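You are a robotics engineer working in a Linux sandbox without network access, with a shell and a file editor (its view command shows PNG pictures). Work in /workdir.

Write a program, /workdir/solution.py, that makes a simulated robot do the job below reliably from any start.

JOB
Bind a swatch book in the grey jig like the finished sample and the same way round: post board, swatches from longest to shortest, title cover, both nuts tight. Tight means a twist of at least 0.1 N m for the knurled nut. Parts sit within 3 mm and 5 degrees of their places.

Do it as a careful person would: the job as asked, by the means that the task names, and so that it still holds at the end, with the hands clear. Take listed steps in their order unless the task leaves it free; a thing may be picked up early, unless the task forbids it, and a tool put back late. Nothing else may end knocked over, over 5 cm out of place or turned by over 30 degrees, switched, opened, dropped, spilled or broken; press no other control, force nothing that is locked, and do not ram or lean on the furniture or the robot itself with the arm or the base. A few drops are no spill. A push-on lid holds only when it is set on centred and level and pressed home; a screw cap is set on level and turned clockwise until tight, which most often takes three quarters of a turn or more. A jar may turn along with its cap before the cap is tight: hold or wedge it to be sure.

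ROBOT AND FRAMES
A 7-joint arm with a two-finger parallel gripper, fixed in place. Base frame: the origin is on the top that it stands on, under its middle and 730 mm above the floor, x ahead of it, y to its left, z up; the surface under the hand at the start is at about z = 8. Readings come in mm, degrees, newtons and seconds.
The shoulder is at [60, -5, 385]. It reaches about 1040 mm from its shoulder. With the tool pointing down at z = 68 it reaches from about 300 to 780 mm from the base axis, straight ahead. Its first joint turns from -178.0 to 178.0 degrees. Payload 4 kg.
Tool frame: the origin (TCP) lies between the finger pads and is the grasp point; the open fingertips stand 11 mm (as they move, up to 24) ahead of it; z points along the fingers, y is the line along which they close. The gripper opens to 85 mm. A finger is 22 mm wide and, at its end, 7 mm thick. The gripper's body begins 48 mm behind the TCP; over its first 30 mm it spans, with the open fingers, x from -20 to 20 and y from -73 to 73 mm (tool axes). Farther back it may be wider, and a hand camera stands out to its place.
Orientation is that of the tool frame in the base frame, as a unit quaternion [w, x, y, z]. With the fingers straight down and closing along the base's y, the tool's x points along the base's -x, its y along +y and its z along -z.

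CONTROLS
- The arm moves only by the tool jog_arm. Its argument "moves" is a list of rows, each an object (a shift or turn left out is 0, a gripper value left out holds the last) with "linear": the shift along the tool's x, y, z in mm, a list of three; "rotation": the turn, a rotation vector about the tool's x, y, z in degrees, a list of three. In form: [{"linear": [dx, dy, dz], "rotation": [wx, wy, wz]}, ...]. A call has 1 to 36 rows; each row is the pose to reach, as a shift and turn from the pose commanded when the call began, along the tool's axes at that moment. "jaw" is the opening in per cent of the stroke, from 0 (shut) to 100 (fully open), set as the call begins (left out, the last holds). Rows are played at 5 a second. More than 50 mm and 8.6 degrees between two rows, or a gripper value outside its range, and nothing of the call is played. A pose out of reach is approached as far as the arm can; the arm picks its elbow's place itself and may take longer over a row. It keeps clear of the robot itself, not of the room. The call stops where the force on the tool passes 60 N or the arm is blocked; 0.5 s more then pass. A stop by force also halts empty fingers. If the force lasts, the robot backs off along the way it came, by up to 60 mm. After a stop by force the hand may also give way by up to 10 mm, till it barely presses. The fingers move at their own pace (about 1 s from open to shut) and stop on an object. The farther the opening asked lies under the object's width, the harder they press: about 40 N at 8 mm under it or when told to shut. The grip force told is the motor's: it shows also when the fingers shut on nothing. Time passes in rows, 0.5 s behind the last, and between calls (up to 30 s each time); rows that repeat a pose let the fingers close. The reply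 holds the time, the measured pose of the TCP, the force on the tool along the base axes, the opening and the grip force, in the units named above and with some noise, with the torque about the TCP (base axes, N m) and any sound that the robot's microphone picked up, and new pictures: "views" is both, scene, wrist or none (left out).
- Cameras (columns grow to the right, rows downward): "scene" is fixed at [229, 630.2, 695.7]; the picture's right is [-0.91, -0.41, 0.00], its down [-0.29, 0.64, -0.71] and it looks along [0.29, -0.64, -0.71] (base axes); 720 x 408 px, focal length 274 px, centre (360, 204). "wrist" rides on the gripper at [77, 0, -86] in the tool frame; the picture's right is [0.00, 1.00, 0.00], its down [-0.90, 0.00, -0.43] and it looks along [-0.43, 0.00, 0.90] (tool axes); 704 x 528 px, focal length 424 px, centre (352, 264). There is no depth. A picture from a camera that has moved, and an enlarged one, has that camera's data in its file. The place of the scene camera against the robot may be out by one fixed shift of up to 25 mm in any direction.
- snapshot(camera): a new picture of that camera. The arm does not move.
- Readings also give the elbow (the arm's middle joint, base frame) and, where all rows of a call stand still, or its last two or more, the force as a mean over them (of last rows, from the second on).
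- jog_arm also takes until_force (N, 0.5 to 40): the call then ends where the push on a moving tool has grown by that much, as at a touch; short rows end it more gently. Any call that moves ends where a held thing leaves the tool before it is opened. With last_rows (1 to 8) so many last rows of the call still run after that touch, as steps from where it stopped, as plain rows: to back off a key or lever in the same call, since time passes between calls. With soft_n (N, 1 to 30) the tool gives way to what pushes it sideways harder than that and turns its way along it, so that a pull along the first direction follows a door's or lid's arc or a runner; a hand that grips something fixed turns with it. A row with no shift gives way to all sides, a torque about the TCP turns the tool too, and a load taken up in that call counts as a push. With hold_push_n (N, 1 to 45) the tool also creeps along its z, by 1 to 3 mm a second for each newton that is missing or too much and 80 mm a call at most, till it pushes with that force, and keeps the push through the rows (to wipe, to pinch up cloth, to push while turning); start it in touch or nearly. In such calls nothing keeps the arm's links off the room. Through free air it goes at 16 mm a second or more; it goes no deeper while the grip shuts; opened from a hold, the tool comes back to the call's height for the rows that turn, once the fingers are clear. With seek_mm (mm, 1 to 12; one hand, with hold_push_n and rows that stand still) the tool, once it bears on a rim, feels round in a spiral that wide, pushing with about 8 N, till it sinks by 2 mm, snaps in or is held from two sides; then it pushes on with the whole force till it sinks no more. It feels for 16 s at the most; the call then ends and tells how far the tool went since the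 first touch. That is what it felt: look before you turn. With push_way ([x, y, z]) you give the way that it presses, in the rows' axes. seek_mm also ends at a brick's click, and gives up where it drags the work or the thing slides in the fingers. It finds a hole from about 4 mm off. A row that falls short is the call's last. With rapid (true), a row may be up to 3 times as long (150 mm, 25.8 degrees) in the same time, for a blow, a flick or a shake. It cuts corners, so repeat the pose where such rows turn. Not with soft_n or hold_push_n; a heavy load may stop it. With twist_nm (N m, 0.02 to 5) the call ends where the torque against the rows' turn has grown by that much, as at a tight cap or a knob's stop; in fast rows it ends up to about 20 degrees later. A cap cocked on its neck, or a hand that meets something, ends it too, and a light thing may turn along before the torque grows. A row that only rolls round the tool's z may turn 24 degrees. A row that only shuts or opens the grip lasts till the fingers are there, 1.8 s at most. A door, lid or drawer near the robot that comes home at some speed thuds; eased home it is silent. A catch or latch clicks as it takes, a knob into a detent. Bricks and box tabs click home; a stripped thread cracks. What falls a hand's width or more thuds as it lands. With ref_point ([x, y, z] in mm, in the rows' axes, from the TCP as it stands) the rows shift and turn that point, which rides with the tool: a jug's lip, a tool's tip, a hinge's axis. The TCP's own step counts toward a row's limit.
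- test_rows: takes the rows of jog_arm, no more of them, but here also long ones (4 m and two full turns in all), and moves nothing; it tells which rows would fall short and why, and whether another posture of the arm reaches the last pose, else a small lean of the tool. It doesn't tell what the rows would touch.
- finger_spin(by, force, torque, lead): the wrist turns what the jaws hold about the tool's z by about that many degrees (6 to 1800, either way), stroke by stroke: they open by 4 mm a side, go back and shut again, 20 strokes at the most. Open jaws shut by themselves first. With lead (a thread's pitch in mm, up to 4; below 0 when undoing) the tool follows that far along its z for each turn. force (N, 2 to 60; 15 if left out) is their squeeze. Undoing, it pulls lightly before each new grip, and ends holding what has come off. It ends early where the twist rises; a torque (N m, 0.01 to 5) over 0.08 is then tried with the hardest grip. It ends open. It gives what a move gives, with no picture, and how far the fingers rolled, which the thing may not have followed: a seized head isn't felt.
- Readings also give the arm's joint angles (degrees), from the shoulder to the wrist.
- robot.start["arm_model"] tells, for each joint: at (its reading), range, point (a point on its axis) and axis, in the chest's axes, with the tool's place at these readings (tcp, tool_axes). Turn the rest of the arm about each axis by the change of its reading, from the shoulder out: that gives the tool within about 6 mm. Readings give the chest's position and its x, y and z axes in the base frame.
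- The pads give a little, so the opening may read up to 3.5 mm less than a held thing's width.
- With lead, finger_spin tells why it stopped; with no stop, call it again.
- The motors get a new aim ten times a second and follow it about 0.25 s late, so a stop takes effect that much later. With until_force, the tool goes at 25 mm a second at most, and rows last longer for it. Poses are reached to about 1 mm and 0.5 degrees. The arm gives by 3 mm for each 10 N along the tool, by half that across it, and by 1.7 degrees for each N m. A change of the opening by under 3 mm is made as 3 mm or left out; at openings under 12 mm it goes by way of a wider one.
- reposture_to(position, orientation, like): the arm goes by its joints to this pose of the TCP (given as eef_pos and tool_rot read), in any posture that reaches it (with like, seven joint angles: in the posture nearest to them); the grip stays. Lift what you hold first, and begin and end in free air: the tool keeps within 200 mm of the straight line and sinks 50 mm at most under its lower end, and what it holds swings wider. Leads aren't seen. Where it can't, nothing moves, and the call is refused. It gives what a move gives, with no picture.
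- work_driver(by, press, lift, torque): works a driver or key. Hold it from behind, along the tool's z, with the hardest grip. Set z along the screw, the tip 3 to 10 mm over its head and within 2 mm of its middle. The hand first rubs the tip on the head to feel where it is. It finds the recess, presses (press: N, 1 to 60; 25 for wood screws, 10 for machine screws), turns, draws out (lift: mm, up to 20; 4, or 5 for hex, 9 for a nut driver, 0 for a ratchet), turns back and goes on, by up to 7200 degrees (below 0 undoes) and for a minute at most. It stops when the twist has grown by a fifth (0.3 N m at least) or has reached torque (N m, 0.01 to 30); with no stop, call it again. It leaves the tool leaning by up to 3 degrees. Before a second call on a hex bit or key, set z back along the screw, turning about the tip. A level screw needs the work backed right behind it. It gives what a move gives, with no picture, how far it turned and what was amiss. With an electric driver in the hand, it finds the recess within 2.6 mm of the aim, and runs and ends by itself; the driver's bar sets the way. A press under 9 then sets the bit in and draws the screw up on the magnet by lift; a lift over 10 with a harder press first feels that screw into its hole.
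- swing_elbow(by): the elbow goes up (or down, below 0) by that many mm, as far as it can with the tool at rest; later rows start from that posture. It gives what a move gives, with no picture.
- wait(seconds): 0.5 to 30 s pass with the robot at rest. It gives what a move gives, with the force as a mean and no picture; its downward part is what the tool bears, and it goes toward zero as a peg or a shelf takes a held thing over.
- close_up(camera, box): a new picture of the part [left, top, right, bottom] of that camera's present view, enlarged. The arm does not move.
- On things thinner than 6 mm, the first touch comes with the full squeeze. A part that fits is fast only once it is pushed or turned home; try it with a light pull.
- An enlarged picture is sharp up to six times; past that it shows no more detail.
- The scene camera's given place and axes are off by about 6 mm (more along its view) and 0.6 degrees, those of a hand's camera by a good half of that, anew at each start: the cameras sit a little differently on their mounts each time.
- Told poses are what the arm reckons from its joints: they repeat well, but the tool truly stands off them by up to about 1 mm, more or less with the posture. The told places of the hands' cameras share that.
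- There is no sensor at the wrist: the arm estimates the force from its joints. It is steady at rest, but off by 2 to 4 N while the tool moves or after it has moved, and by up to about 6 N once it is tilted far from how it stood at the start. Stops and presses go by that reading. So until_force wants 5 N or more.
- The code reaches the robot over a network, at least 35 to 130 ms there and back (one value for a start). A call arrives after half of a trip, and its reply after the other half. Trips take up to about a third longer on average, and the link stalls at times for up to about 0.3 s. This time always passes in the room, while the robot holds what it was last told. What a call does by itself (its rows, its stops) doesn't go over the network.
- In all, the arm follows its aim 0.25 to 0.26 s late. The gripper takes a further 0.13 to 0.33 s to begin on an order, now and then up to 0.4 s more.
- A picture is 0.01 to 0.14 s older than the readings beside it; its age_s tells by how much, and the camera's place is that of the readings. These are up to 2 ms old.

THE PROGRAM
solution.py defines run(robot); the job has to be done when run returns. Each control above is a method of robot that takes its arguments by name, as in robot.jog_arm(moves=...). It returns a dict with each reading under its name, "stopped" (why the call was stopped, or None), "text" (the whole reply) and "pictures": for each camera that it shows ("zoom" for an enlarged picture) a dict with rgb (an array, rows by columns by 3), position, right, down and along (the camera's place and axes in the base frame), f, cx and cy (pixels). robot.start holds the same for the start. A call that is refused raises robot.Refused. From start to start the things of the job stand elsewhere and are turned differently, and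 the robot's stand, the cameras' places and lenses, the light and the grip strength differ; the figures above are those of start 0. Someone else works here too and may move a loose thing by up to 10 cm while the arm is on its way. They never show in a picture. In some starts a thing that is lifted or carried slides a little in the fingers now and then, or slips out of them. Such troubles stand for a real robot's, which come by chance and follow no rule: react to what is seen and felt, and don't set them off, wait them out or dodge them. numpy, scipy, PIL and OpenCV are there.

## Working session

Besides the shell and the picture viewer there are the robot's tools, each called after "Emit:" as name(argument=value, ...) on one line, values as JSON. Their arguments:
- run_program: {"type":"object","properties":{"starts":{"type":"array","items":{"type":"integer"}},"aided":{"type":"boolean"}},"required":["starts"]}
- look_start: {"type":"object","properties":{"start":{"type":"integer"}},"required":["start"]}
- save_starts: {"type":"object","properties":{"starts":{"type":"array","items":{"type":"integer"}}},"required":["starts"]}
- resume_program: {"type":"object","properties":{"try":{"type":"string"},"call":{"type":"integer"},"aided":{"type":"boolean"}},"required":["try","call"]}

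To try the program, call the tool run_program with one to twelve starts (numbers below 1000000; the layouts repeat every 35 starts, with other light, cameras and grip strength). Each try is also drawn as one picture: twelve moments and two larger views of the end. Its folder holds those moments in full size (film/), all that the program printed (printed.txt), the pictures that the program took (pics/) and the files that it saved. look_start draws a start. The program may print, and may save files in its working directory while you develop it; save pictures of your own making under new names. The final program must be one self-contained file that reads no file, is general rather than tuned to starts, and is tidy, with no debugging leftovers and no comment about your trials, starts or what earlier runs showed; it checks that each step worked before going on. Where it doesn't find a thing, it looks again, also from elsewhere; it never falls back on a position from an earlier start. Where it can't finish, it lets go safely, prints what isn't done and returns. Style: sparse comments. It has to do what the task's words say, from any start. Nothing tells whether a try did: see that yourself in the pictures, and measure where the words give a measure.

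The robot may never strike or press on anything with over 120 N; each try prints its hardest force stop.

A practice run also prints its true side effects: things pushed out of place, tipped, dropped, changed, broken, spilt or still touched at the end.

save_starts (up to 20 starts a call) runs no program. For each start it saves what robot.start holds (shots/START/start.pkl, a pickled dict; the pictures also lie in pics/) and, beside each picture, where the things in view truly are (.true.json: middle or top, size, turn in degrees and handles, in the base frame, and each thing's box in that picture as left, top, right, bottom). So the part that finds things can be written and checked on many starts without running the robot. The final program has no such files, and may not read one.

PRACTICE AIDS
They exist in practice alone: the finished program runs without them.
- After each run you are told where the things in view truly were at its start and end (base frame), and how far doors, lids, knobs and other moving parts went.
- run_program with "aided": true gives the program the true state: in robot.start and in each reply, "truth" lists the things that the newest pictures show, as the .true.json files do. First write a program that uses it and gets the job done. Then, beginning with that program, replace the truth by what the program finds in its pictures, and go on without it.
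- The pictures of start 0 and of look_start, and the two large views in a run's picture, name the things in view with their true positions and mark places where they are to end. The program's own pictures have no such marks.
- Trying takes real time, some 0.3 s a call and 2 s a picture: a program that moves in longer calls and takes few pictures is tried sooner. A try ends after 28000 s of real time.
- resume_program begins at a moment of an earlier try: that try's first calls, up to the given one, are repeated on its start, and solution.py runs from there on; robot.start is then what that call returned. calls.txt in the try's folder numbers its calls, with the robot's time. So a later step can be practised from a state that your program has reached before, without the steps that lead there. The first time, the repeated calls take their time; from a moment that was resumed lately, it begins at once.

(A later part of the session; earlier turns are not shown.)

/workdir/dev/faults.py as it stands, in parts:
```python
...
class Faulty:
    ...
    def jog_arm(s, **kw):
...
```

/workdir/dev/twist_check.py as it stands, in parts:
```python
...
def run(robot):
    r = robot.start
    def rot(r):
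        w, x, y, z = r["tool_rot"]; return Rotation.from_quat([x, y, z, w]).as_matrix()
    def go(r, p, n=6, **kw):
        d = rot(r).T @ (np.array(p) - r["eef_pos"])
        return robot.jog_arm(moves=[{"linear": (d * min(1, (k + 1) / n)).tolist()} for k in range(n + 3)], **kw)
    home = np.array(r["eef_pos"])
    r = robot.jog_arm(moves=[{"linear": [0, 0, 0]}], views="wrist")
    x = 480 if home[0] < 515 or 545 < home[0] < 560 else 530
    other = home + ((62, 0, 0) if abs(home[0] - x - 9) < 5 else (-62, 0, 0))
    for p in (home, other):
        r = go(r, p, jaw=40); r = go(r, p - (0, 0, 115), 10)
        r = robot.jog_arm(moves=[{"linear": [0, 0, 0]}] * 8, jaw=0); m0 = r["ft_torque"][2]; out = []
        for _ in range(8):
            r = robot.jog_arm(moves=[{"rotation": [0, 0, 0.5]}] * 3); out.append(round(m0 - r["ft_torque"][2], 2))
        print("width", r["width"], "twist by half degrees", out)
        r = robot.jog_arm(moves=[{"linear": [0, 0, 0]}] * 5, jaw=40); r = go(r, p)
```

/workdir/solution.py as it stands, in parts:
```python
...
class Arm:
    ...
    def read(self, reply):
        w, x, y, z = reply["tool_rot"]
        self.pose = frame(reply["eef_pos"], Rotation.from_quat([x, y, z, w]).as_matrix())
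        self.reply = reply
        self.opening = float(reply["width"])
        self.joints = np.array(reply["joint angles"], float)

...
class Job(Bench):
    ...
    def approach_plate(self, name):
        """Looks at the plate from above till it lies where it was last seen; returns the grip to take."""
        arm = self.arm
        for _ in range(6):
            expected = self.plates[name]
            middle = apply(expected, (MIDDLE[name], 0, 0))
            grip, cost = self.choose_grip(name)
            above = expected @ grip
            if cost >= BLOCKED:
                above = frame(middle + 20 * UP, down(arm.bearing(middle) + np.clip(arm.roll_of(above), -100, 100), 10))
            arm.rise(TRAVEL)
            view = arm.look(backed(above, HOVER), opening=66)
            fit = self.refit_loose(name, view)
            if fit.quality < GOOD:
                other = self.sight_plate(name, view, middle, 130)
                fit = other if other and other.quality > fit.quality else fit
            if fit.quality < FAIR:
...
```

```bash
cd /workdir && python3 - <<'EOF'
p='dev/twist_check.py'; s=open(p).read()
s=s.replace('''        for _ in range(8):
            r = robot.jog_arm(moves=[{"rotation": [0, 0, 0.5]}] * 3); out.append(round(m0 - r["ft_torque"][2], 2))
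        print("width", r["width"], "twist by half degrees", out)
        r = robot.jog_arm(moves=[{"linear": [0, 0, 0]}] * 5, jaw=40); r = go(r, p)
''','''        for _ in range(6):
            r = robot.jog_arm(moves=[{"rotation": [0, 0, 2.5]}] * 3); out.append(r["ft_torque"][2])
        width = r["width"]; r = robot.jog_arm(moves=[{"linear": [0, 0, 0]}] * 7, jaw=40)
        print("width", width, "twist", np.round(np.array(out) - m0, 2).tolist(), "drop on opening", round(out[-1] - r["ft_torque"][2], 2))
        r = go(r, p)
''')
open(p,'w').write(s)
EOF
cp dev/twist_check.py solution.py
```

```text
(no output)
```

Emit:
resume_program(try="062_start103", call=265, aided=true)

```text
start 103: the program ran to its end; ended at 1000 s after 23 calls; force stops 0; side effects: none; picture: runs/064_start103/film.png
truly, at the start (base frame, mm): post board middle [519.0, -154.0, 31.0], turned -106.0 degrees; paper swatch middle [274.0, -201.0, 10.0], turned -171.0 degrees; paper swatch middle [730.0, -43.0, 10.0], turned 173.0 degrees; paper swatch middle [247.0, -35.0, 10.0], turned -171.0 degrees; paper swatch middle [711.0, -210.0, 10.0], turned 173.0 degrees; paper swatch middle [288.0, -284.0, 10.0], turned -171.0 degrees; paper swatch middle [739.0, 40.0, 10.0], turned 173.0 degrees; paper swatch middle [720.0, -127.0, 10.0], turned 173.0 degrees; title cover middle [261.0, -118.0, 10.0], turned -171.0 degrees; knurled nut middle [827.0, -154.0, 6.0], turned 32.0 degrees; knurled nut middle [424.0, -207.0, 6.0], turned -146.0 degrees; finished sample middle [515.0, -328.0, 37.0], turned -177.0 degrees; slat rest middle [267.0, -160.0, 4.0], turned -171.0 degrees; second left window handle middle [285.0, -529.0, 447.0], turned to 0.0 degrees (shut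 0.0, open 90.0); slat rest middle [530.0, 20.0, 4.0], turned -180.0 degrees; slat rest middle [725.0, -85.0, 4.0], turned 173.0 degrees
truly, at the end (base frame, mm): post board middle [530.0, -160.0, 31.0], turned 180.0 degrees; paper swatch middle [534.0, -160.0, 13.0], turned 180.0 degrees; paper swatch middle [539.0, -160.0, 18.0], turned 180.0 degrees; paper swatch middle [544.0, -161.0, 22.0], turned 180.0 degrees; paper swatch middle [549.0, -161.0, 27.0], turned 180.0 degrees; paper swatch middle [554.0, -160.0, 31.0], turned 180.0 degrees; paper swatch middle [560.0, -161.0, 36.0], turned 180.0 degrees; paper swatch middle [565.0, -161.0, 40.0], turned 180.0 degrees; title cover middle [570.0, -160.0, 44.0], turned 180.0 degrees; knurled nut middle [601.0, -175.0, 51.0], turned 28.0 degrees; knurled nut middle [539.0, -175.0, 51.0], turned 149.0 degrees; finished sample middle [515.0, -328.0, 37.0], turned -177.0 degrees; slat rest middle [725.0, -85.0, 4.0], turned 173.0 degrees; slat rest middle [530.0, 20.0, 4.0], turned -180.0 degrees; slat rest middle [267.0, -160.0, 4.0], turned -171.0 degrees
truly, parts that move: second left window handle turns from 0 (shut) to 90 (open) degrees: 0 at the start, 0 to 0 on the way, 0 at the end
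width 19.3 twist [0.08, 0.02, -0.01, 0.01, 0.11, 0.18] drop on opening 0.14
width 19.3 twist [0.0, -0.05, -0.12, -0.06, 0.03, 0.04] drop on opening 0.17
```

Emit:
resume_program(try="062_start100", call=244, aided=true)

```text
start 100: the program ran to its end; ended at 864 s after 23 calls; force stops 0; side effects: none; picture: runs/065_start100/film.png
truly, at the start (base frame, mm): post board middle [475.0, 248.0, 28.0], turned -149.0 degrees; paper swatch middle [286.0, 173.0, 10.0], turned -179.0 degrees; paper swatch middle [775.0, 259.0, 10.0], turned 176.0 degrees; paper swatch middle [285.0, 341.0, 10.0], turned -179.0 degrees; paper swatch middle [764.0, 91.0, 10.0], turned 176.0 degrees; paper swatch middle [287.0, 89.0, 10.0], turned -179.0 degrees; paper swatch middle [780.0, 343.0, 10.0], turned 176.0 degrees; paper swatch middle [769.0, 175.0, 10.0], turned 176.0 degrees; title cover middle [285.0, 257.0, 10.0], turned -179.0 degrees; knurled nut middle [567.0, 71.0, 6.0], turned -101.0 degrees; knurled nut middle [427.0, 83.0, 6.0], turned 27.0 degrees; slat rest middle [286.0, 215.0, 4.0], turned -179.0 degrees; slat rest middle [530.0, 320.0, 4.0], turned 180.0 degrees
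truly, at the end (base frame, mm): post board middle [530.0, 140.0, 31.0], turned 180.0 degrees; paper swatch middle [535.0, 140.0, 13.0], turned 180.0 degrees; paper swatch middle [541.0, 140.0, 18.0], turned 179.0 degrees; paper swatch middle [546.0, 140.0, 22.0], turned 179.0 degrees; paper swatch middle [551.0, 140.0, 27.0], turned 180.0 degrees; paper swatch middle [556.0, 140.0, 31.0], turned 180.0 degrees; paper swatch middle [561.0, 140.0, 36.0], turned 179.0 degrees; paper swatch middle [566.0, 140.0, 40.0], turned 179.0 degrees; title cover middle [571.0, 140.0, 44.0], turned 179.0 degrees; knurled nut middle [601.0, 125.0, 51.0], turned -88.0 degrees; knurled nut middle [539.0, 125.0, 51.0], turned -16.0 degrees; finished sample middle [539.0, -45.0, 37.0], turned 174.0 degrees; slat rest middle [772.0, 217.0, 4.0], turned 176.0 degrees; slat rest middle [530.0, 320.0, 4.0], turned -180.0 degrees; slat rest middle [286.0, 215.0, 4.0], turned -179.0 degrees
truly, parts that move: second left window handle turns from 0 (shut) to 90 (open) degrees: 0 at the start, 0 to 0 on the way, 0 at the end; second left window sash turns from 0 (shut) to 80 (open) degrees: 0 at the start, 0 to 0 on the way, 0 at the end
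width 19.9 twist [0.42, 0.31, 0.43, 0.44, 0.5, 0.49] drop on opening 0.17
width 19.1 twist [0.17, -0.01, 0.08, 0.12, -0.01, -0.03] drop on opening -0.06
```

Emit:
resume_program(try="062_start101", call=245, aided=true)

```text
start 101: the program ran to its end; ended at 854 s after 23 calls; force stops 0; side effects: none; picture: runs/066_start101/film.png
truly, at the start (base frame, mm): post board middle [575.0, 346.0, 31.0], turned 3.0 degrees; paper swatch middle [280.0, 142.0, 10.0], turned 169.0 degrees; paper swatch middle [741.0, 159.0, 10.0], turned 179.0 degrees; paper swatch middle [312.0, 307.0, 10.0], turned 169.0 degrees; paper swatch middle [738.0, -9.0, 10.0], turned 179.0 degrees; paper swatch middle [264.0, 60.0, 10.0], turned 169.0 degrees; paper swatch middle [742.0, 243.0, 10.0], turned 179.0 degrees; paper swatch middle [740.0, 75.0, 10.0], turned 179.0 degrees; title cover middle [296.0, 225.0, 10.0], turned 169.0 degrees; knurled nut middle [435.0, 324.0, 6.0], turned -66.0 degrees; knurled nut middle [418.0, 95.0, 6.0], turned -47.0 degrees; finished sample middle [522.0, -37.0, 37.0], turned 145.0 degrees; second left window sash middle [539.0, -303.0, 585.0], turned to 0.0 degrees (shut 0.0, open 80.0); slat rest middle [740.0, 117.0, 4.0], turned 179.0 degrees
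truly, at the end (base frame, mm): post board middle [530.0, 140.0, 31.0], turned 180.0 degrees; paper swatch middle [535.0, 140.0, 13.0], turned 180.0 degrees; paper swatch middle [541.0, 140.0, 18.0], turned 180.0 degrees; paper swatch middle [545.0, 140.0, 22.0], turned 180.0 degrees; paper swatch middle [551.0, 140.0, 27.0], turned 180.0 degrees; paper swatch middle [556.0, 140.0, 31.0], turned 179.0 degrees; paper swatch middle [561.0, 140.0, 36.0], turned 179.0 degrees; paper swatch middle [566.0, 140.0, 40.0], turned 179.0 degrees; title cover middle [571.0, 140.0, 44.0], turned 179.0 degrees; knurled nut middle [601.0, 125.0, 51.0], turned -113.0 degrees; knurled nut middle [539.0, 125.0, 51.0], turned -70.0 degrees; slat rest middle [740.0, 117.0, 4.0], turned 179.0 degrees; finished sample middle [522.0, -37.0, 37.0], turned 145.0 degrees; slat rest middle [530.0, 320.0, 4.0], turned -180.0 degrees; slat rest middle [288.0, 184.0, 4.0], turned 169.0 degrees
truly, parts that move: second left window sash turns from 0 (shut) to 80 (open) degrees: 0 at the start, 0 to 0 on the way, 0 at the end
width 19.2 twist [0.02, -0.04, -0.11, -0.17, -0.09, -0.01] drop on opening 0.11
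width 19.5 twist [0.0, 0.1, 0.11, 0.11, 0.14, 0.1] drop on opening 0.24
```

Emit:
resume_program(try="062_start102", call=245, aided=true)

```text
start 102: the program ran to its end; ended at 852 s after 23 calls; force stops 0; side effects: none; picture: runs/067_start102/film.png
truly, at the start (base frame, mm): post board middle [533.0, 299.0, 31.0], turned 17.0 degrees; paper swatch middle [283.0, 139.0, 10.0], turned 166.0 degrees; paper swatch middle [730.0, 246.0, 10.0], turned 178.0 degrees; paper swatch middle [325.0, 302.0, 10.0], turned 166.0 degrees; paper swatch middle [724.0, 78.0, 10.0], turned 178.0 degrees; paper swatch middle [263.0, 57.0, 10.0], turned 166.0 degrees; paper swatch middle [733.0, 330.0, 10.0], turned 178.0 degrees; paper swatch middle [727.0, 162.0, 10.0], turned 178.0 degrees; title cover middle [304.0, 220.0, 10.0], turned 166.0 degrees; knurled nut middle [825.0, 391.0, 6.0], turned 41.0 degrees; knurled nut middle [638.0, 386.0, 6.0], turned 152.0 degrees; slat rest middle [294.0, 180.0, 4.0], turned 166.0 degrees; slat rest middle [518.0, 302.0, 4.0], turned 163.0 degrees
truly, at the end (base frame, mm): post board middle [530.0, 140.0, 31.0], turned 180.0 degrees; paper swatch middle [534.0, 140.0, 13.0], turned 180.0 degrees; paper swatch middle [539.0, 139.0, 18.0], turned 180.0 degrees; paper swatch middle [544.0, 140.0, 22.0], turned 179.0 degrees; paper swatch middle [549.0, 140.0, 27.0], turned 179.0 degrees; paper swatch middle [554.0, 140.0, 31.0], turned 179.0 degrees; paper swatch middle [559.0, 140.0, 36.0], turned 179.0 degrees; paper swatch middle [564.0, 140.0, 40.0], turned 179.0 degrees; title cover middle [570.0, 139.0, 44.0], turned 180.0 degrees; knurled nut middle [539.0, 125.0, 51.0], turned 3.0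 degrees; knurled nut middle [601.0, 125.0, 51.0], turned 77.0 degrees; slat rest middle [728.0, 204.0, 4.0], turned 178.0 degrees; finished sample middle [575.0, -61.0, 37.0], turned -165.0 degrees; slat rest middle [518.0, 302.0, 4.0], turned 163.0 degrees; slat rest middle [294.0, 180.0, 4.0], turned 166.0 degrees
width 19.2 twist [0.11, 0.17, 0.15, 0.19, 0.35, 0.4] drop on opening 0.16
width 20.0 twist [0.28, 0.19, 0.18, 0.15, 0.12, 0.15] drop on opening 0.17
```

Emit:
resume_program(try="062_start104", call=256, aided=true)

```text
start 104: the program ran to its end; ended at 905 s after 23 calls; force stops 0; side effects: none; picture: runs/068_start104/film.png
truly, at the start (base frame, mm): post board middle [553.0, 247.0, 31.0], turned -57.0 degrees; paper swatch middle [238.0, 100.0, 10.0], turned 167.0 degrees; paper swatch middle [713.0, 242.0, 10.0], turned 175.0 degrees; paper swatch middle [275.0, 264.0, 10.0], turned 167.0 degrees; paper swatch middle [697.0, 75.0, 10.0], turned 175.0 degrees; paper swatch middle [220.0, 18.0, 10.0], turned 167.0 degrees; paper swatch middle [721.0, 325.0, 10.0], turned 175.0 degrees; paper swatch middle [705.0, 158.0, 10.0], turned 175.0 degrees; title cover middle [257.0, 182.0, 10.0], turned 167.0 degrees; knurled nut middle [366.0, 173.0, 6.0], turned -4.0 degrees; knurled nut middle [419.0, 232.0, 6.0], turned 34.0 degrees; slat rest middle [480.0, 320.0, 4.0], turned 180.0 degrees; slat rest middle [247.0, 141.0, 4.0], turned 167.0 degrees
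truly, at the end (base frame, mm): post board middle [480.0, 140.0, 31.0], turned 180.0 degrees; paper swatch middle [485.0, 140.0, 13.0], turned 180.0 degrees; paper swatch middle [490.0, 140.0, 18.0], turned 180.0 degrees; paper swatch middle [495.0, 140.0, 22.0], turned -180.0 degrees; paper swatch middle [500.0, 140.0, 27.0], turned 180.0 degrees; paper swatch middle [505.0, 140.0, 31.0], turned -180.0 degrees; paper swatch middle [510.0, 140.0, 36.0], turned 180.0 degrees; paper swatch middle [515.0, 140.0, 40.0], turned 179.0 degrees; title cover middle [520.0, 141.0, 44.0], turned 179.0 degrees; knurled nut middle [551.0, 125.0, 51.0], turned -49.0 degrees; knurled nut middle [489.0, 125.0, 51.0], turned -12.0 degrees; slat rest middle [709.0, 200.0, 4.0], turned 175.0 degrees; finished sample middle [446.0, -61.0, 37.0], turned 165.0 degrees; slat rest middle [480.0, 320.0, 4.0], turned 180.0 degrees; slat rest middle [247.0, 141.0, 4.0], turned 167.0 degrees
truly, parts that move: second left window handle turns from 0 (shut) to 90 (open) degrees: 0 at the start, 0 to 0 on the way, 0 at the end; second left window sash turns from 0 (shut) to 80 (open) degrees: 0 at the start, 0 to 0 on the way, 0 at the end
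width 20.0 twist [0.36, 0.25, 0.19, 0.17, 0.1, 0.07] drop on opening 0.21
width 19.1 twist [0.15, 0.12, 0.1, 0.12, 0.07, 0.13] drop on opening 0.1
```

Emit:
resume_program(try="062_start105", call=243, aided=true)

```text
start 105: the program ran to its end; ended at 871 s after 23 calls; force stops 0; side effects: none; picture: runs/069_start105/film.png
truly, at the start (base frame, mm): post board middle [552.0, 199.0, 30.0], turned 36.0 degrees; paper swatch middle [272.0, 31.0, 10.0], turned -175.0 degrees; paper swatch middle [755.0, 125.0, 10.0], turned 177.0 degrees; paper swatch middle [258.0, 199.0, 10.0], turned -175.0 degrees; paper swatch middle [747.0, -43.0, 10.0], turned 177.0 degrees; paper swatch middle [280.0, -53.0, 10.0], turned -175.0 degrees; paper swatch middle [759.0, 209.0, 10.0], turned 177.0 degrees; paper swatch middle [751.0, 41.0, 10.0], turned 177.0 degrees; title cover middle [265.0, 115.0, 10.0], turned -175.0 degrees; knurled nut middle [842.0, 277.0, 6.0], turned 6.0 degrees; knurled nut middle [426.0, 139.0, 6.0], turned -161.0 degrees; second left window handle middle [285.0, -329.0, 447.0], turned to 0.0 degrees (shut 0.0, open 90.0); finished sample middle [485.0, -157.0, 37.0], turned 156.0 degrees; second left window sash middle [539.0, -403.0, 585.0], turned to 0.0 degrees (shut 0.0, open 80.0)
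truly, at the end (base frame, mm): post board middle [530.0, 40.0, 31.0], turned 180.0 degrees; paper swatch middle [535.0, 40.0, 13.0], turned 180.0 degrees; paper swatch middle [540.0, 40.0, 18.0], turned 180.0 degrees; paper swatch middle [545.0, 40.0, 22.0], turned 180.0 degrees; paper swatch middle [550.0, 40.0, 27.0], turned 180.0 degrees; paper swatch middle [555.0, 40.0, 31.0], turned 180.0 degrees; paper swatch middle [560.0, 40.0, 36.0], turned 180.0 degrees; paper swatch middle [565.0, 40.0, 40.0], turned 180.0 degrees; title cover middle [570.0, 40.0, 44.0], turned 180.0 degrees; knurled nut middle [539.0, 25.0, 51.0], turned -42.0 degrees; knurled nut middle [601.0, 25.0, 51.0], turned 155.0 degrees; slat rest middle [753.0, 83.0, 4.0], turned 177.0 degrees; finished sample middle [485.0, -157.0, 37.0], turned 156.0 degrees; slat rest middle [513.0, 227.0, 4.0], turned 179.0 degrees; slat rest middle [269.0, 73.0, 4.0], turned -175.0 degrees
truly, parts that move: second left window handle turns from 0 (shut) to 90 (open) degrees: 0 at the start, 0 to 0 on the way, 0 at the end; second left window sash turns from 0 (shut) to 80 (open) degrees: 0 at the start, 0 to 0 on the way, 0 at the end
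width 19.1 twist [0.07, 0.03, -0.05, 0.05, 0.22, 0.21] drop on opening 0.33
width 19.1 twist [0.0, -0.07, 0.02, -0.01, 0.1, 0.05] drop on opening 0.11
```

Emit:
resume_program(try="062_start106", call=258, aided=true)

```text
start 106: the program ran to its end; ended at 913 s after 23 calls; force stops 0; side effects: none; picture: runs/070_start106/film.png
truly, at the start (base frame, mm): post board middle [526.0, 297.0, 31.0], turned -20.0 degrees; paper swatch middle [315.0, 115.0, 10.0], turned -171.0 degrees; paper swatch middle [769.0, 232.0, 10.0], turned 168.0 degrees; paper swatch middle [287.0, 280.0, 10.0], turned -171.0 degrees; paper swatch middle [734.0, 68.0, 10.0], turned 168.0 degrees; paper swatch middle [329.0, 32.0, 10.0], turned -171.0 degrees; paper swatch middle [786.0, 314.0, 10.0], turned 168.0 degrees; paper swatch middle [751.0, 150.0, 10.0], turned 168.0 degrees; title cover middle [301.0, 198.0, 10.0], turned -171.0 degrees; knurled nut middle [650.0, -107.0, 6.0], turned 72.0 degrees; knurled nut middle [279.0, 359.0, 6.0], turned -96.0 degrees; slat rest middle [308.0, 156.0, 4.0], turned -171.0 degrees; slat rest middle [572.0, 331.0, 4.0], turned 173.0 degrees; finished sample middle [517.0, -36.0, 37.0], turned 171.0 degrees
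truly, at the end (base frame, mm): post board middle [530.0, 140.0, 31.0], turned 180.0 degrees; paper swatch middle [535.0, 140.0, 13.0], turned 180.0 degrees; paper swatch middle [540.0, 139.0, 18.0], turned 180.0 degrees; paper swatch middle [545.0, 140.0, 22.0], turned 180.0 degrees; paper swatch middle [550.0, 140.0, 27.0], turned 180.0 degrees; paper swatch middle [555.0, 140.0, 31.0], turned -180.0 degrees; paper swatch middle [560.0, 140.0, 36.0], turned -180.0 degrees; paper swatch middle [565.0, 140.0, 40.0], turned 180.0 degrees; title cover middle [571.0, 140.0, 44.0], turned 179.0 degrees; knurled nut middle [601.0, 125.0, 51.0], turned 136.0 degrees; knurled nut middle [539.0, 125.0, 51.0], turned -155.0 degrees; finished sample middle [517.0, -36.0, 37.0], turned 171.0 degrees; slat rest middle [760.0, 191.0, 4.0], turned 168.0 degrees; slat rest middle [572.0, 331.0, 4.0], turned 173.0 degrees; slat rest middle [308.0, 156.0, 4.0], turned -171.0 degrees
truly, parts that move: second left window sash turns from 0 (shut) to 80 (open) degrees: 0 at the start, 0 to 0 on the way, 0 at the end
width 20.1 twist [0.1, 0.01, -0.01, -0.02, -0.13, -0.11] drop on opening 0.08
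width 19.2 twist [0.01, -0.05, -0.04, 0.12, 0.12, 0.18] drop on opening 0.29
```

Emit:
resume_program(try="062_start107", call=244, aided=true)

```text
start 107: the program ran to its end; ended at 855 s after 23 calls; force stops 0; side effects: none; picture: runs/071_start107/film.png
truly, at the start (base frame, mm): post board middle [545.0, 303.0, 31.0], turned 145.0 degrees; paper swatch middle [307.0, 115.0, 10.0], turned -162.0 degrees; paper swatch middle [736.0, 248.0, 10.0], turned 180.0 degrees; paper swatch middle [255.0, 275.0, 10.0], turned -162.0 degrees; paper swatch middle [735.0, 80.0, 10.0], turned 180.0 degrees; paper swatch middle [333.0, 35.0, 10.0], turned -162.0 degrees; paper swatch middle [736.0, 332.0, 10.0], turned 180.0 degrees; paper swatch middle [736.0, 164.0, 10.0], turned 180.0 degrees; title cover middle [281.0, 195.0, 10.0], turned -162.0 degrees; knurled nut middle [332.0, 381.0, 6.0], turned 112.0 degrees; knurled nut middle [553.0, 76.0, 6.0], turned -84.0 degrees; slat rest middle [294.0, 155.0, 4.0], turned -162.0 degrees; slat rest middle [529.0, 322.0, 4.0], turned 175.0 degrees
truly, at the end (base frame, mm): post board middle [530.0, 140.0, 31.0], turned 180.0 degrees; paper swatch middle [535.0, 140.0, 13.0], turned 180.0 degrees; paper swatch middle [540.0, 140.0, 18.0], turned 180.0 degrees; paper swatch middle [545.0, 140.0, 22.0], turned 180.0 degrees; paper swatch middle [550.0, 140.0, 27.0], turned 179.0 degrees; paper swatch middle [555.0, 140.0, 31.0], turned 179.0 degrees; paper swatch middle [559.0, 140.0, 36.0], turned 180.0 degrees; paper swatch middle [565.0, 139.0, 40.0], turned 180.0 degrees; title cover middle [570.0, 140.0, 44.0], turned 180.0 degrees; knurled nut middle [539.0, 125.0, 51.0],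 turned 44.0 degrees; knurled nut middle [601.0, 125.0, 51.0], turned -163.0 degrees; finished sample middle [536.0, -16.0, 37.0], turned 167.0 degrees; slat rest middle [736.0, 206.0, 4.0], turned 180.0 degrees; slat rest middle [529.0, 322.0, 4.0], turned 175.0 degrees; slat rest middle [294.0, 155.0, 4.0], turned -162.0 degrees
truly, parts that move: second left window sash turns from 0 (shut) to 80 (open) degrees: 0 at the start, 0 to 0 on the way, 0 at the end
width 19.6 twist [-0.07, 0.06, 0.08, 0.18, 0.2, 0.26] drop on opening 0.37
width 19.6 twist [0.22, 0.13, 0.09, 0.16, 0.04, 0.08] drop on opening 0.05
```

Emit:
resume_program(try="062_start108", call=254, aided=true)

```text
start 108: the program ran to its end; ended at 877 s after 23 calls; force stops 0; side effects: none; picture: runs/072_start108/film.png
truly, at the start (base frame, mm): post board middle [499.0, 169.0, 31.0], turned -94.0 degrees; paper swatch middle [301.0, 128.0, 10.0], turned 171.0 degrees; paper swatch middle [777.0, 148.0, 10.0], turned 170.0 degrees; paper swatch middle [328.0, 294.0, 10.0], turned 171.0 degrees; paper swatch middle [748.0, -18.0, 10.0], turned 170.0 degrees; paper swatch middle [287.0, 45.0, 10.0], turned 171.0 degrees; paper swatch middle [792.0, 230.0, 10.0], turned 170.0 degrees; paper swatch middle [763.0, 65.0, 10.0], turned 170.0 degrees; title cover middle [315.0, 211.0, 10.0], turned 171.0 degrees; knurled nut middle [654.0, 114.0, 6.0], turned 163.0 degrees; knurled nut middle [608.0, 81.0, 6.0], turned -171.0 degrees; second left window handle middle [285.0, -229.0, 447.0], turned to 0.0 degrees (shut 0.0, open 90.0); finished sample middle [530.0, -52.0, 37.0], turned -165.0 degrees; slat rest middle [308.0, 170.0, 4.0], turned 171.0 degrees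; slat rest middle [530.0, 320.0, 4.0], turned -180.0 degrees; second left window sash middle [539.0, -303.0, 585.0], turned to 0.0 degrees (shut 0.0, open 80.0)
truly, at the end (base frame, mm): post board middle [530.0, 140.0, 31.0], turned 180.0 degrees; paper swatch middle [535.0, 140.0, 13.0], turned 180.0 degrees; paper swatch middle [540.0, 140.0, 18.0], turned 180.0 degrees; paper swatch middle [544.0, 140.0, 22.0], turned 180.0 degrees; paper swatch middle [549.0, 140.0, 27.0], turned 180.0 degrees; paper swatch middle [554.0, 140.0, 31.0], turned 179.0 degrees; paper swatch middle [559.0, 140.0, 36.0], turned 179.0 degrees; paper swatch middle [564.0, 140.0, 40.0], turned 179.0 degrees; title cover middle [569.0, 140.0, 44.0], turned 180.0 degrees; knurled nut middle [539.0, 125.0, 51.0], turned 151.0 degrees; knurled nut middle [601.0, 125.0, 51.0], turned 113.0 degrees; finished sample middle [530.0, -52.0, 37.0], turned -165.0 degrees; slat rest middle [770.0, 107.0, 4.0], turned 170.0 degrees; slat rest middle [530.0, 320.0, 4.0], turned -180.0 degrees; slat rest middle [308.0, 170.0, 4.0], turned 171.0 degrees
truly, parts that move: second left window handle turns from 0 (shut) to 90 (open) degrees: 0 at the start, 0 to 0 on the way, 0 at the end; second left window sash turns from 0 (shut) to 80 (open) degrees: 0 at the start, 0 to 0 on the way, 0 at the end
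width 19.6 twist [0.0, -0.04, 0.1, 0.09, 0.22, 0.3] drop on opening 0.24
width 19.9 twist [0.25, 0.17, 0.13, 0.13, 0.18, 0.19] drop on opening 0.15
```

Emit:
resume_program(try="062_start109", call=243, aided=true)

```text
start 109: the program ran to its end; ended at 856 s after 23 calls; force stops 0; side effects: none; picture: runs/073_start109/film.png
truly, at the start (base frame, mm): post board middle [512.0, 288.0, 31.0], turned 165.0 degrees; paper swatch middle [331.0, 107.0, 10.0], turned -178.0 degrees; paper swatch middle [728.0, 171.0, 10.0], turned 180.0 degrees; paper swatch middle [326.0, 275.0, 10.0], turned -178.0 degrees; paper swatch middle [728.0, 3.0, 10.0], turned 180.0 degrees; paper swatch middle [333.0, 23.0, 10.0], turned -178.0 degrees; paper swatch middle [729.0, 255.0, 10.0], turned 180.0 degrees; paper swatch middle [728.0, 87.0, 10.0], turned 180.0 degrees; title cover middle [328.0, 191.0, 10.0], turned -178.0 degrees; knurled nut middle [835.0, 192.0, 6.0], turned 52.0 degrees; knurled nut middle [510.0, 80.0, 6.0], turned 122.0 degrees; slat rest middle [512.0, 288.0, 4.0], turned 165.0 degrees; slat rest middle [329.0, 149.0, 4.0], turned -178.0 degrees; slat rest middle [728.0, 129.0, 4.0], turned 180.0 degrees; finished sample middle [522.0, -43.0, 37.0], turned -175.0 degrees
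truly, at the end (base frame, mm): post board middle [530.0, 140.0, 31.0], turned 180.0 degrees; paper swatch middle [535.0, 140.0, 13.0], turned 180.0 degrees; paper swatch middle [540.0, 139.0, 18.0], turned 180.0 degrees; paper swatch middle [545.0, 140.0, 22.0], turned 180.0 degrees; paper swatch middle [550.0, 140.0, 27.0], turned 180.0 degrees; paper swatch middle [555.0, 140.0, 31.0], turned 180.0 degrees; paper swatch middle [560.0, 140.0, 36.0], turned 180.0 degrees; paper swatch middle [565.0, 140.0, 40.0], turned 180.0 degrees; title cover middle [570.0, 140.0, 44.0], turned 180.0 degrees; knurled nut middle [539.0, 125.0, 51.0], turned 34.0 degrees; knurled nut middle [601.0, 125.0, 51.0], turned 39.0 degrees; slat rest middle [728.0, 129.0, 4.0], turned 180.0 degrees; finished sample middle [522.0, -43.0, 37.0], turned -175.0 degrees; slat rest middle [512.0, 288.0, 4.0], turned 165.0 degrees; slat rest middle [329.0, 149.0, 4.0], turned -178.0 degrees
truly, parts that move: second left window handle turns from 0 (shut) to 90 (open) degrees: 0 at the start, 0 to 0 on the way, 0 at the end; second left window sash turns from 0 (shut) to 80 (open) degrees: 0 at the start, 0 to 0 on the way, 0 at the end
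width 19.1 twist [0.14, 0.13, 0.13, 0.07, 0.06, 0.03] drop on opening 0.0
width 19.9 twist [0.19, 0.15, 0.08, 0.04, 0.06, -0.01] drop on opening 0.16
```

Emit:
resume_program(try="062_start110", call=270, aided=true)

```text
start 110: the program ran to its end; ended at 975 s after 23 calls; force stops 0; side effects: none; picture: runs/074_start110/film.png
truly, at the start (base frame, mm): post board middle [605.0, 268.0, 31.0], turned -60.0 degrees; paper swatch middle [272.0, 154.0, 10.0], turned -169.0 degrees; paper swatch middle [777.0, 157.0, 10.0], turned -174.0 degrees; paper swatch middle [240.0, 319.0, 10.0], turned -169.0 degrees; paper swatch middle [794.0, -10.0, 10.0], turned -174.0 degrees; paper swatch middle [287.0, 72.0, 10.0], turned -169.0 degrees; paper swatch middle [769.0, 241.0, 10.0], turned -174.0 degrees; paper swatch middle [785.0, 73.0, 10.0], turned -174.0 degrees; title cover middle [256.0, 237.0, 10.0], turned -169.0 degrees; knurled nut middle [513.0, 191.0, 6.0], turned -18.0 degrees; knurled nut middle [473.0, 214.0, 6.0], turned -98.0 degrees; slat rest middle [530.0, 320.0, 4.0], turned 180.0 degrees; slat rest middle [264.0, 196.0, 4.0], turned -169.0 degrees; finished sample middle [498.0, -31.0, 37.0], turned -151.0 degrees
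truly, at the end (base frame, mm): post board middle [530.0, 140.0, 31.0], turned 180.0 degrees; paper swatch middle [535.0, 140.0, 13.0], turned 180.0 degrees; paper swatch middle [541.0, 140.0, 18.0], turned 180.0 degrees; paper swatch middle [546.0, 140.0, 22.0], turned 179.0 degrees; paper swatch middle [550.0, 140.0, 27.0], turned 180.0 degrees; paper swatch middle [556.0, 140.0, 31.0], turned 180.0 degrees; paper swatch middle [560.0, 140.0, 36.0], turned 179.0 degrees; paper swatch middle [565.0, 140.0, 40.0], turned 179.0 degrees; title cover middle [570.0, 140.0, 44.0], turned 180.0 degrees; knurled nut middle [539.0, 125.0, 51.0], turned -102.0 degrees; knurled nut middle [601.0, 125.0, 51.0], turned -119.0 degrees; finished sample middle [498.0, -31.0, 37.0], turned -151.0 degrees; slat rest middle [781.0, 115.0, 4.0], turned -174.0 degrees; slat rest middle [530.0, 320.0, 4.0], turned 180.0 degrees; slat rest middle [264.0, 196.0, 4.0], turned -169.0 degrees
truly, parts that move: second left window sash turns from 0 (shut) to 80 (open) degrees: 0 at the start, 0 to 0 on the way, 0 at the end
width 19.2 twist [-0.04, -0.13, -0.15, 0.01, 0.05, 0.05] drop on opening 0.16
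width 19.2 twist [0.15, 0.02, 0.0, 0.14, 0.19, 0.17] drop on opening 0.13
```

Emit:
resume_program(try="062_start111", call=244, aided=true)

```text
start 111: the program ran to its end; ended at 856 s after 23 calls; force stops 0; side effects: none; picture: runs/075_start111/film.png
truly, at the start (base frame, mm): post board middle [606.0, 171.0, 30.0], turned 114.0 degrees; paper swatch middle [313.0, 70.0, 10.0], turned 170.0 degrees; paper swatch middle [783.0, 103.0, 10.0], turned -179.0 degrees; paper swatch middle [341.0, 235.0, 10.0], turned 170.0 degrees; paper swatch middle [788.0, -65.0, 10.0], turned -179.0 degrees; paper swatch middle [298.0, -13.0, 10.0], turned 170.0 degrees; paper swatch middle [781.0, 187.0, 10.0], turned -179.0 degrees; paper swatch middle [786.0, 19.0, 10.0], turned -179.0 degrees; title cover middle [327.0, 153.0, 10.0], turned 170.0 degrees; knurled nut middle [583.0, -34.0, 6.0], turned 53.0 degrees; knurled nut middle [473.0, 137.0, 6.0], turned -115.0 degrees; finished sample middle [508.0, -135.0, 37.0], turned 176.0 degrees; second left window handle middle [285.0, -329.0, 447.0], turned to 0.0 degrees (shut 0.0, open 90.0); second left window sash middle [539.0, -403.0, 585.0], turned to 0.0 degrees (shut 0.0, open 80.0); slat rest middle [784.0, 61.0, 4.0], turned -179.0 degrees; slat rest middle [320.0, 111.0, 4.0], turned 170.0 degrees
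truly, at the end (base frame, mm): post board middle [530.0, 40.0, 31.0], turned 180.0 degrees; paper swatch middle [534.0, 40.0, 13.0], turned 180.0 degrees; paper swatch middle [539.0, 40.0, 18.0], turned 180.0 degrees; paper swatch middle [544.0, 40.0, 22.0], turned 180.0 degrees; paper swatch middle [549.0, 40.0, 27.0], turned 180.0 degrees; paper swatch middle [554.0, 40.0, 31.0], turned 179.0 degrees; paper swatch middle [559.0, 40.0, 36.0], turned 180.0 degrees; paper swatch middle [564.0, 40.0, 40.0], turned 180.0 degrees; title cover middle [570.0, 40.0, 44.0], turned 180.0 degrees; knurled nut middle [601.0, 25.0, 51.0], turned 40.0 degrees; knurled nut middle [539.0, 25.0, 51.0], turned -152.0 degrees; finished sample middle [508.0, -135.0, 37.0], turned 176.0 degrees; slat rest middle [784.0, 61.0, 4.0], turned -179.0 degrees; slat rest middle [530.0, 220.0, 4.0], turned -180.0 degrees; slat rest middle [320.0, 111.0, 4.0], turned 170.0 degrees
truly, parts that move: second left window handle turns from 0 (shut) to 90 (open) degrees: 0 at the start, 0 to 0 on the way, 0 at the end; second left window sash turns from 0 (shut) to 80 (open) degrees: 0 at the start, 0 to 0 on the way, 0 at the end
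width 19.2 twist [-0.03, -0.12, -0.25, -0.18, -0.04, 0.03] drop on opening 0.19
width 19.6 twist [0.03, -0.04, 0.08, -0.07, -0.1, -0.07] drop on opening -0.06
```

```bash
cd /workdir && cp final_v3k.py solution.py && md5sum solution.py runs/062_start111/solution.py
```

```text
c93ac28f6edcb1f1d96e2eff94c1ac13  solution.py
c93ac28f6edcb1f1d96e2eff94c1ac13  runs/062_start111/solution.py
```

```bash
cd /workdir && grep -h -A1 "finger_spin" runs/061_start*/log.txt | grep -o "stopped[^;]*\|the twist[^;.]*\.[0-9]* N m" | sed 's/[0-9]\+ degrees/N degrees/; s/stroke [0-9]*/stroke N/' | cut -c1-110 | sort | uniq -c | sort -rn | head -8; for r in runs/061_start*; do echo -n "$(grep finger_spin $r/log.txt | grep -c -v '[0-9] $') "; done; echo; grep -A1 "finger_spin" runs/061_start88/log.txt | tail -2 | cut -c1-330; md5sum solution.py
```

```text
     22 stopped: the twist at the wrist rose to the torque asked for
      1 stopped: it turns too hard, or the strokes slip, at about 0.22 N m
6 12 6 6 6 6 6 6 6 7 6 6 
257 finger_spin {'by': 1800, 'force': 15, 'torque': 0.2, 'lead': 1.0} t 825.2 [538.8, 124.4, 72.7] F [0.2, 0.7, 1.6] M [-0.22, -0.04, -0.05] w 30.9 0.0 q [35, 55, 33, 98, -43, 40, -114] the twist at the wrist rose to the torque asked for
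      TEXT fingers rolled: 322.0 | strokes: 4 | stopped: the twist at the wrist rose to the torque asked for
c93ac28f6edcb1f1d96e2eff94c1ac13  solution.py
```

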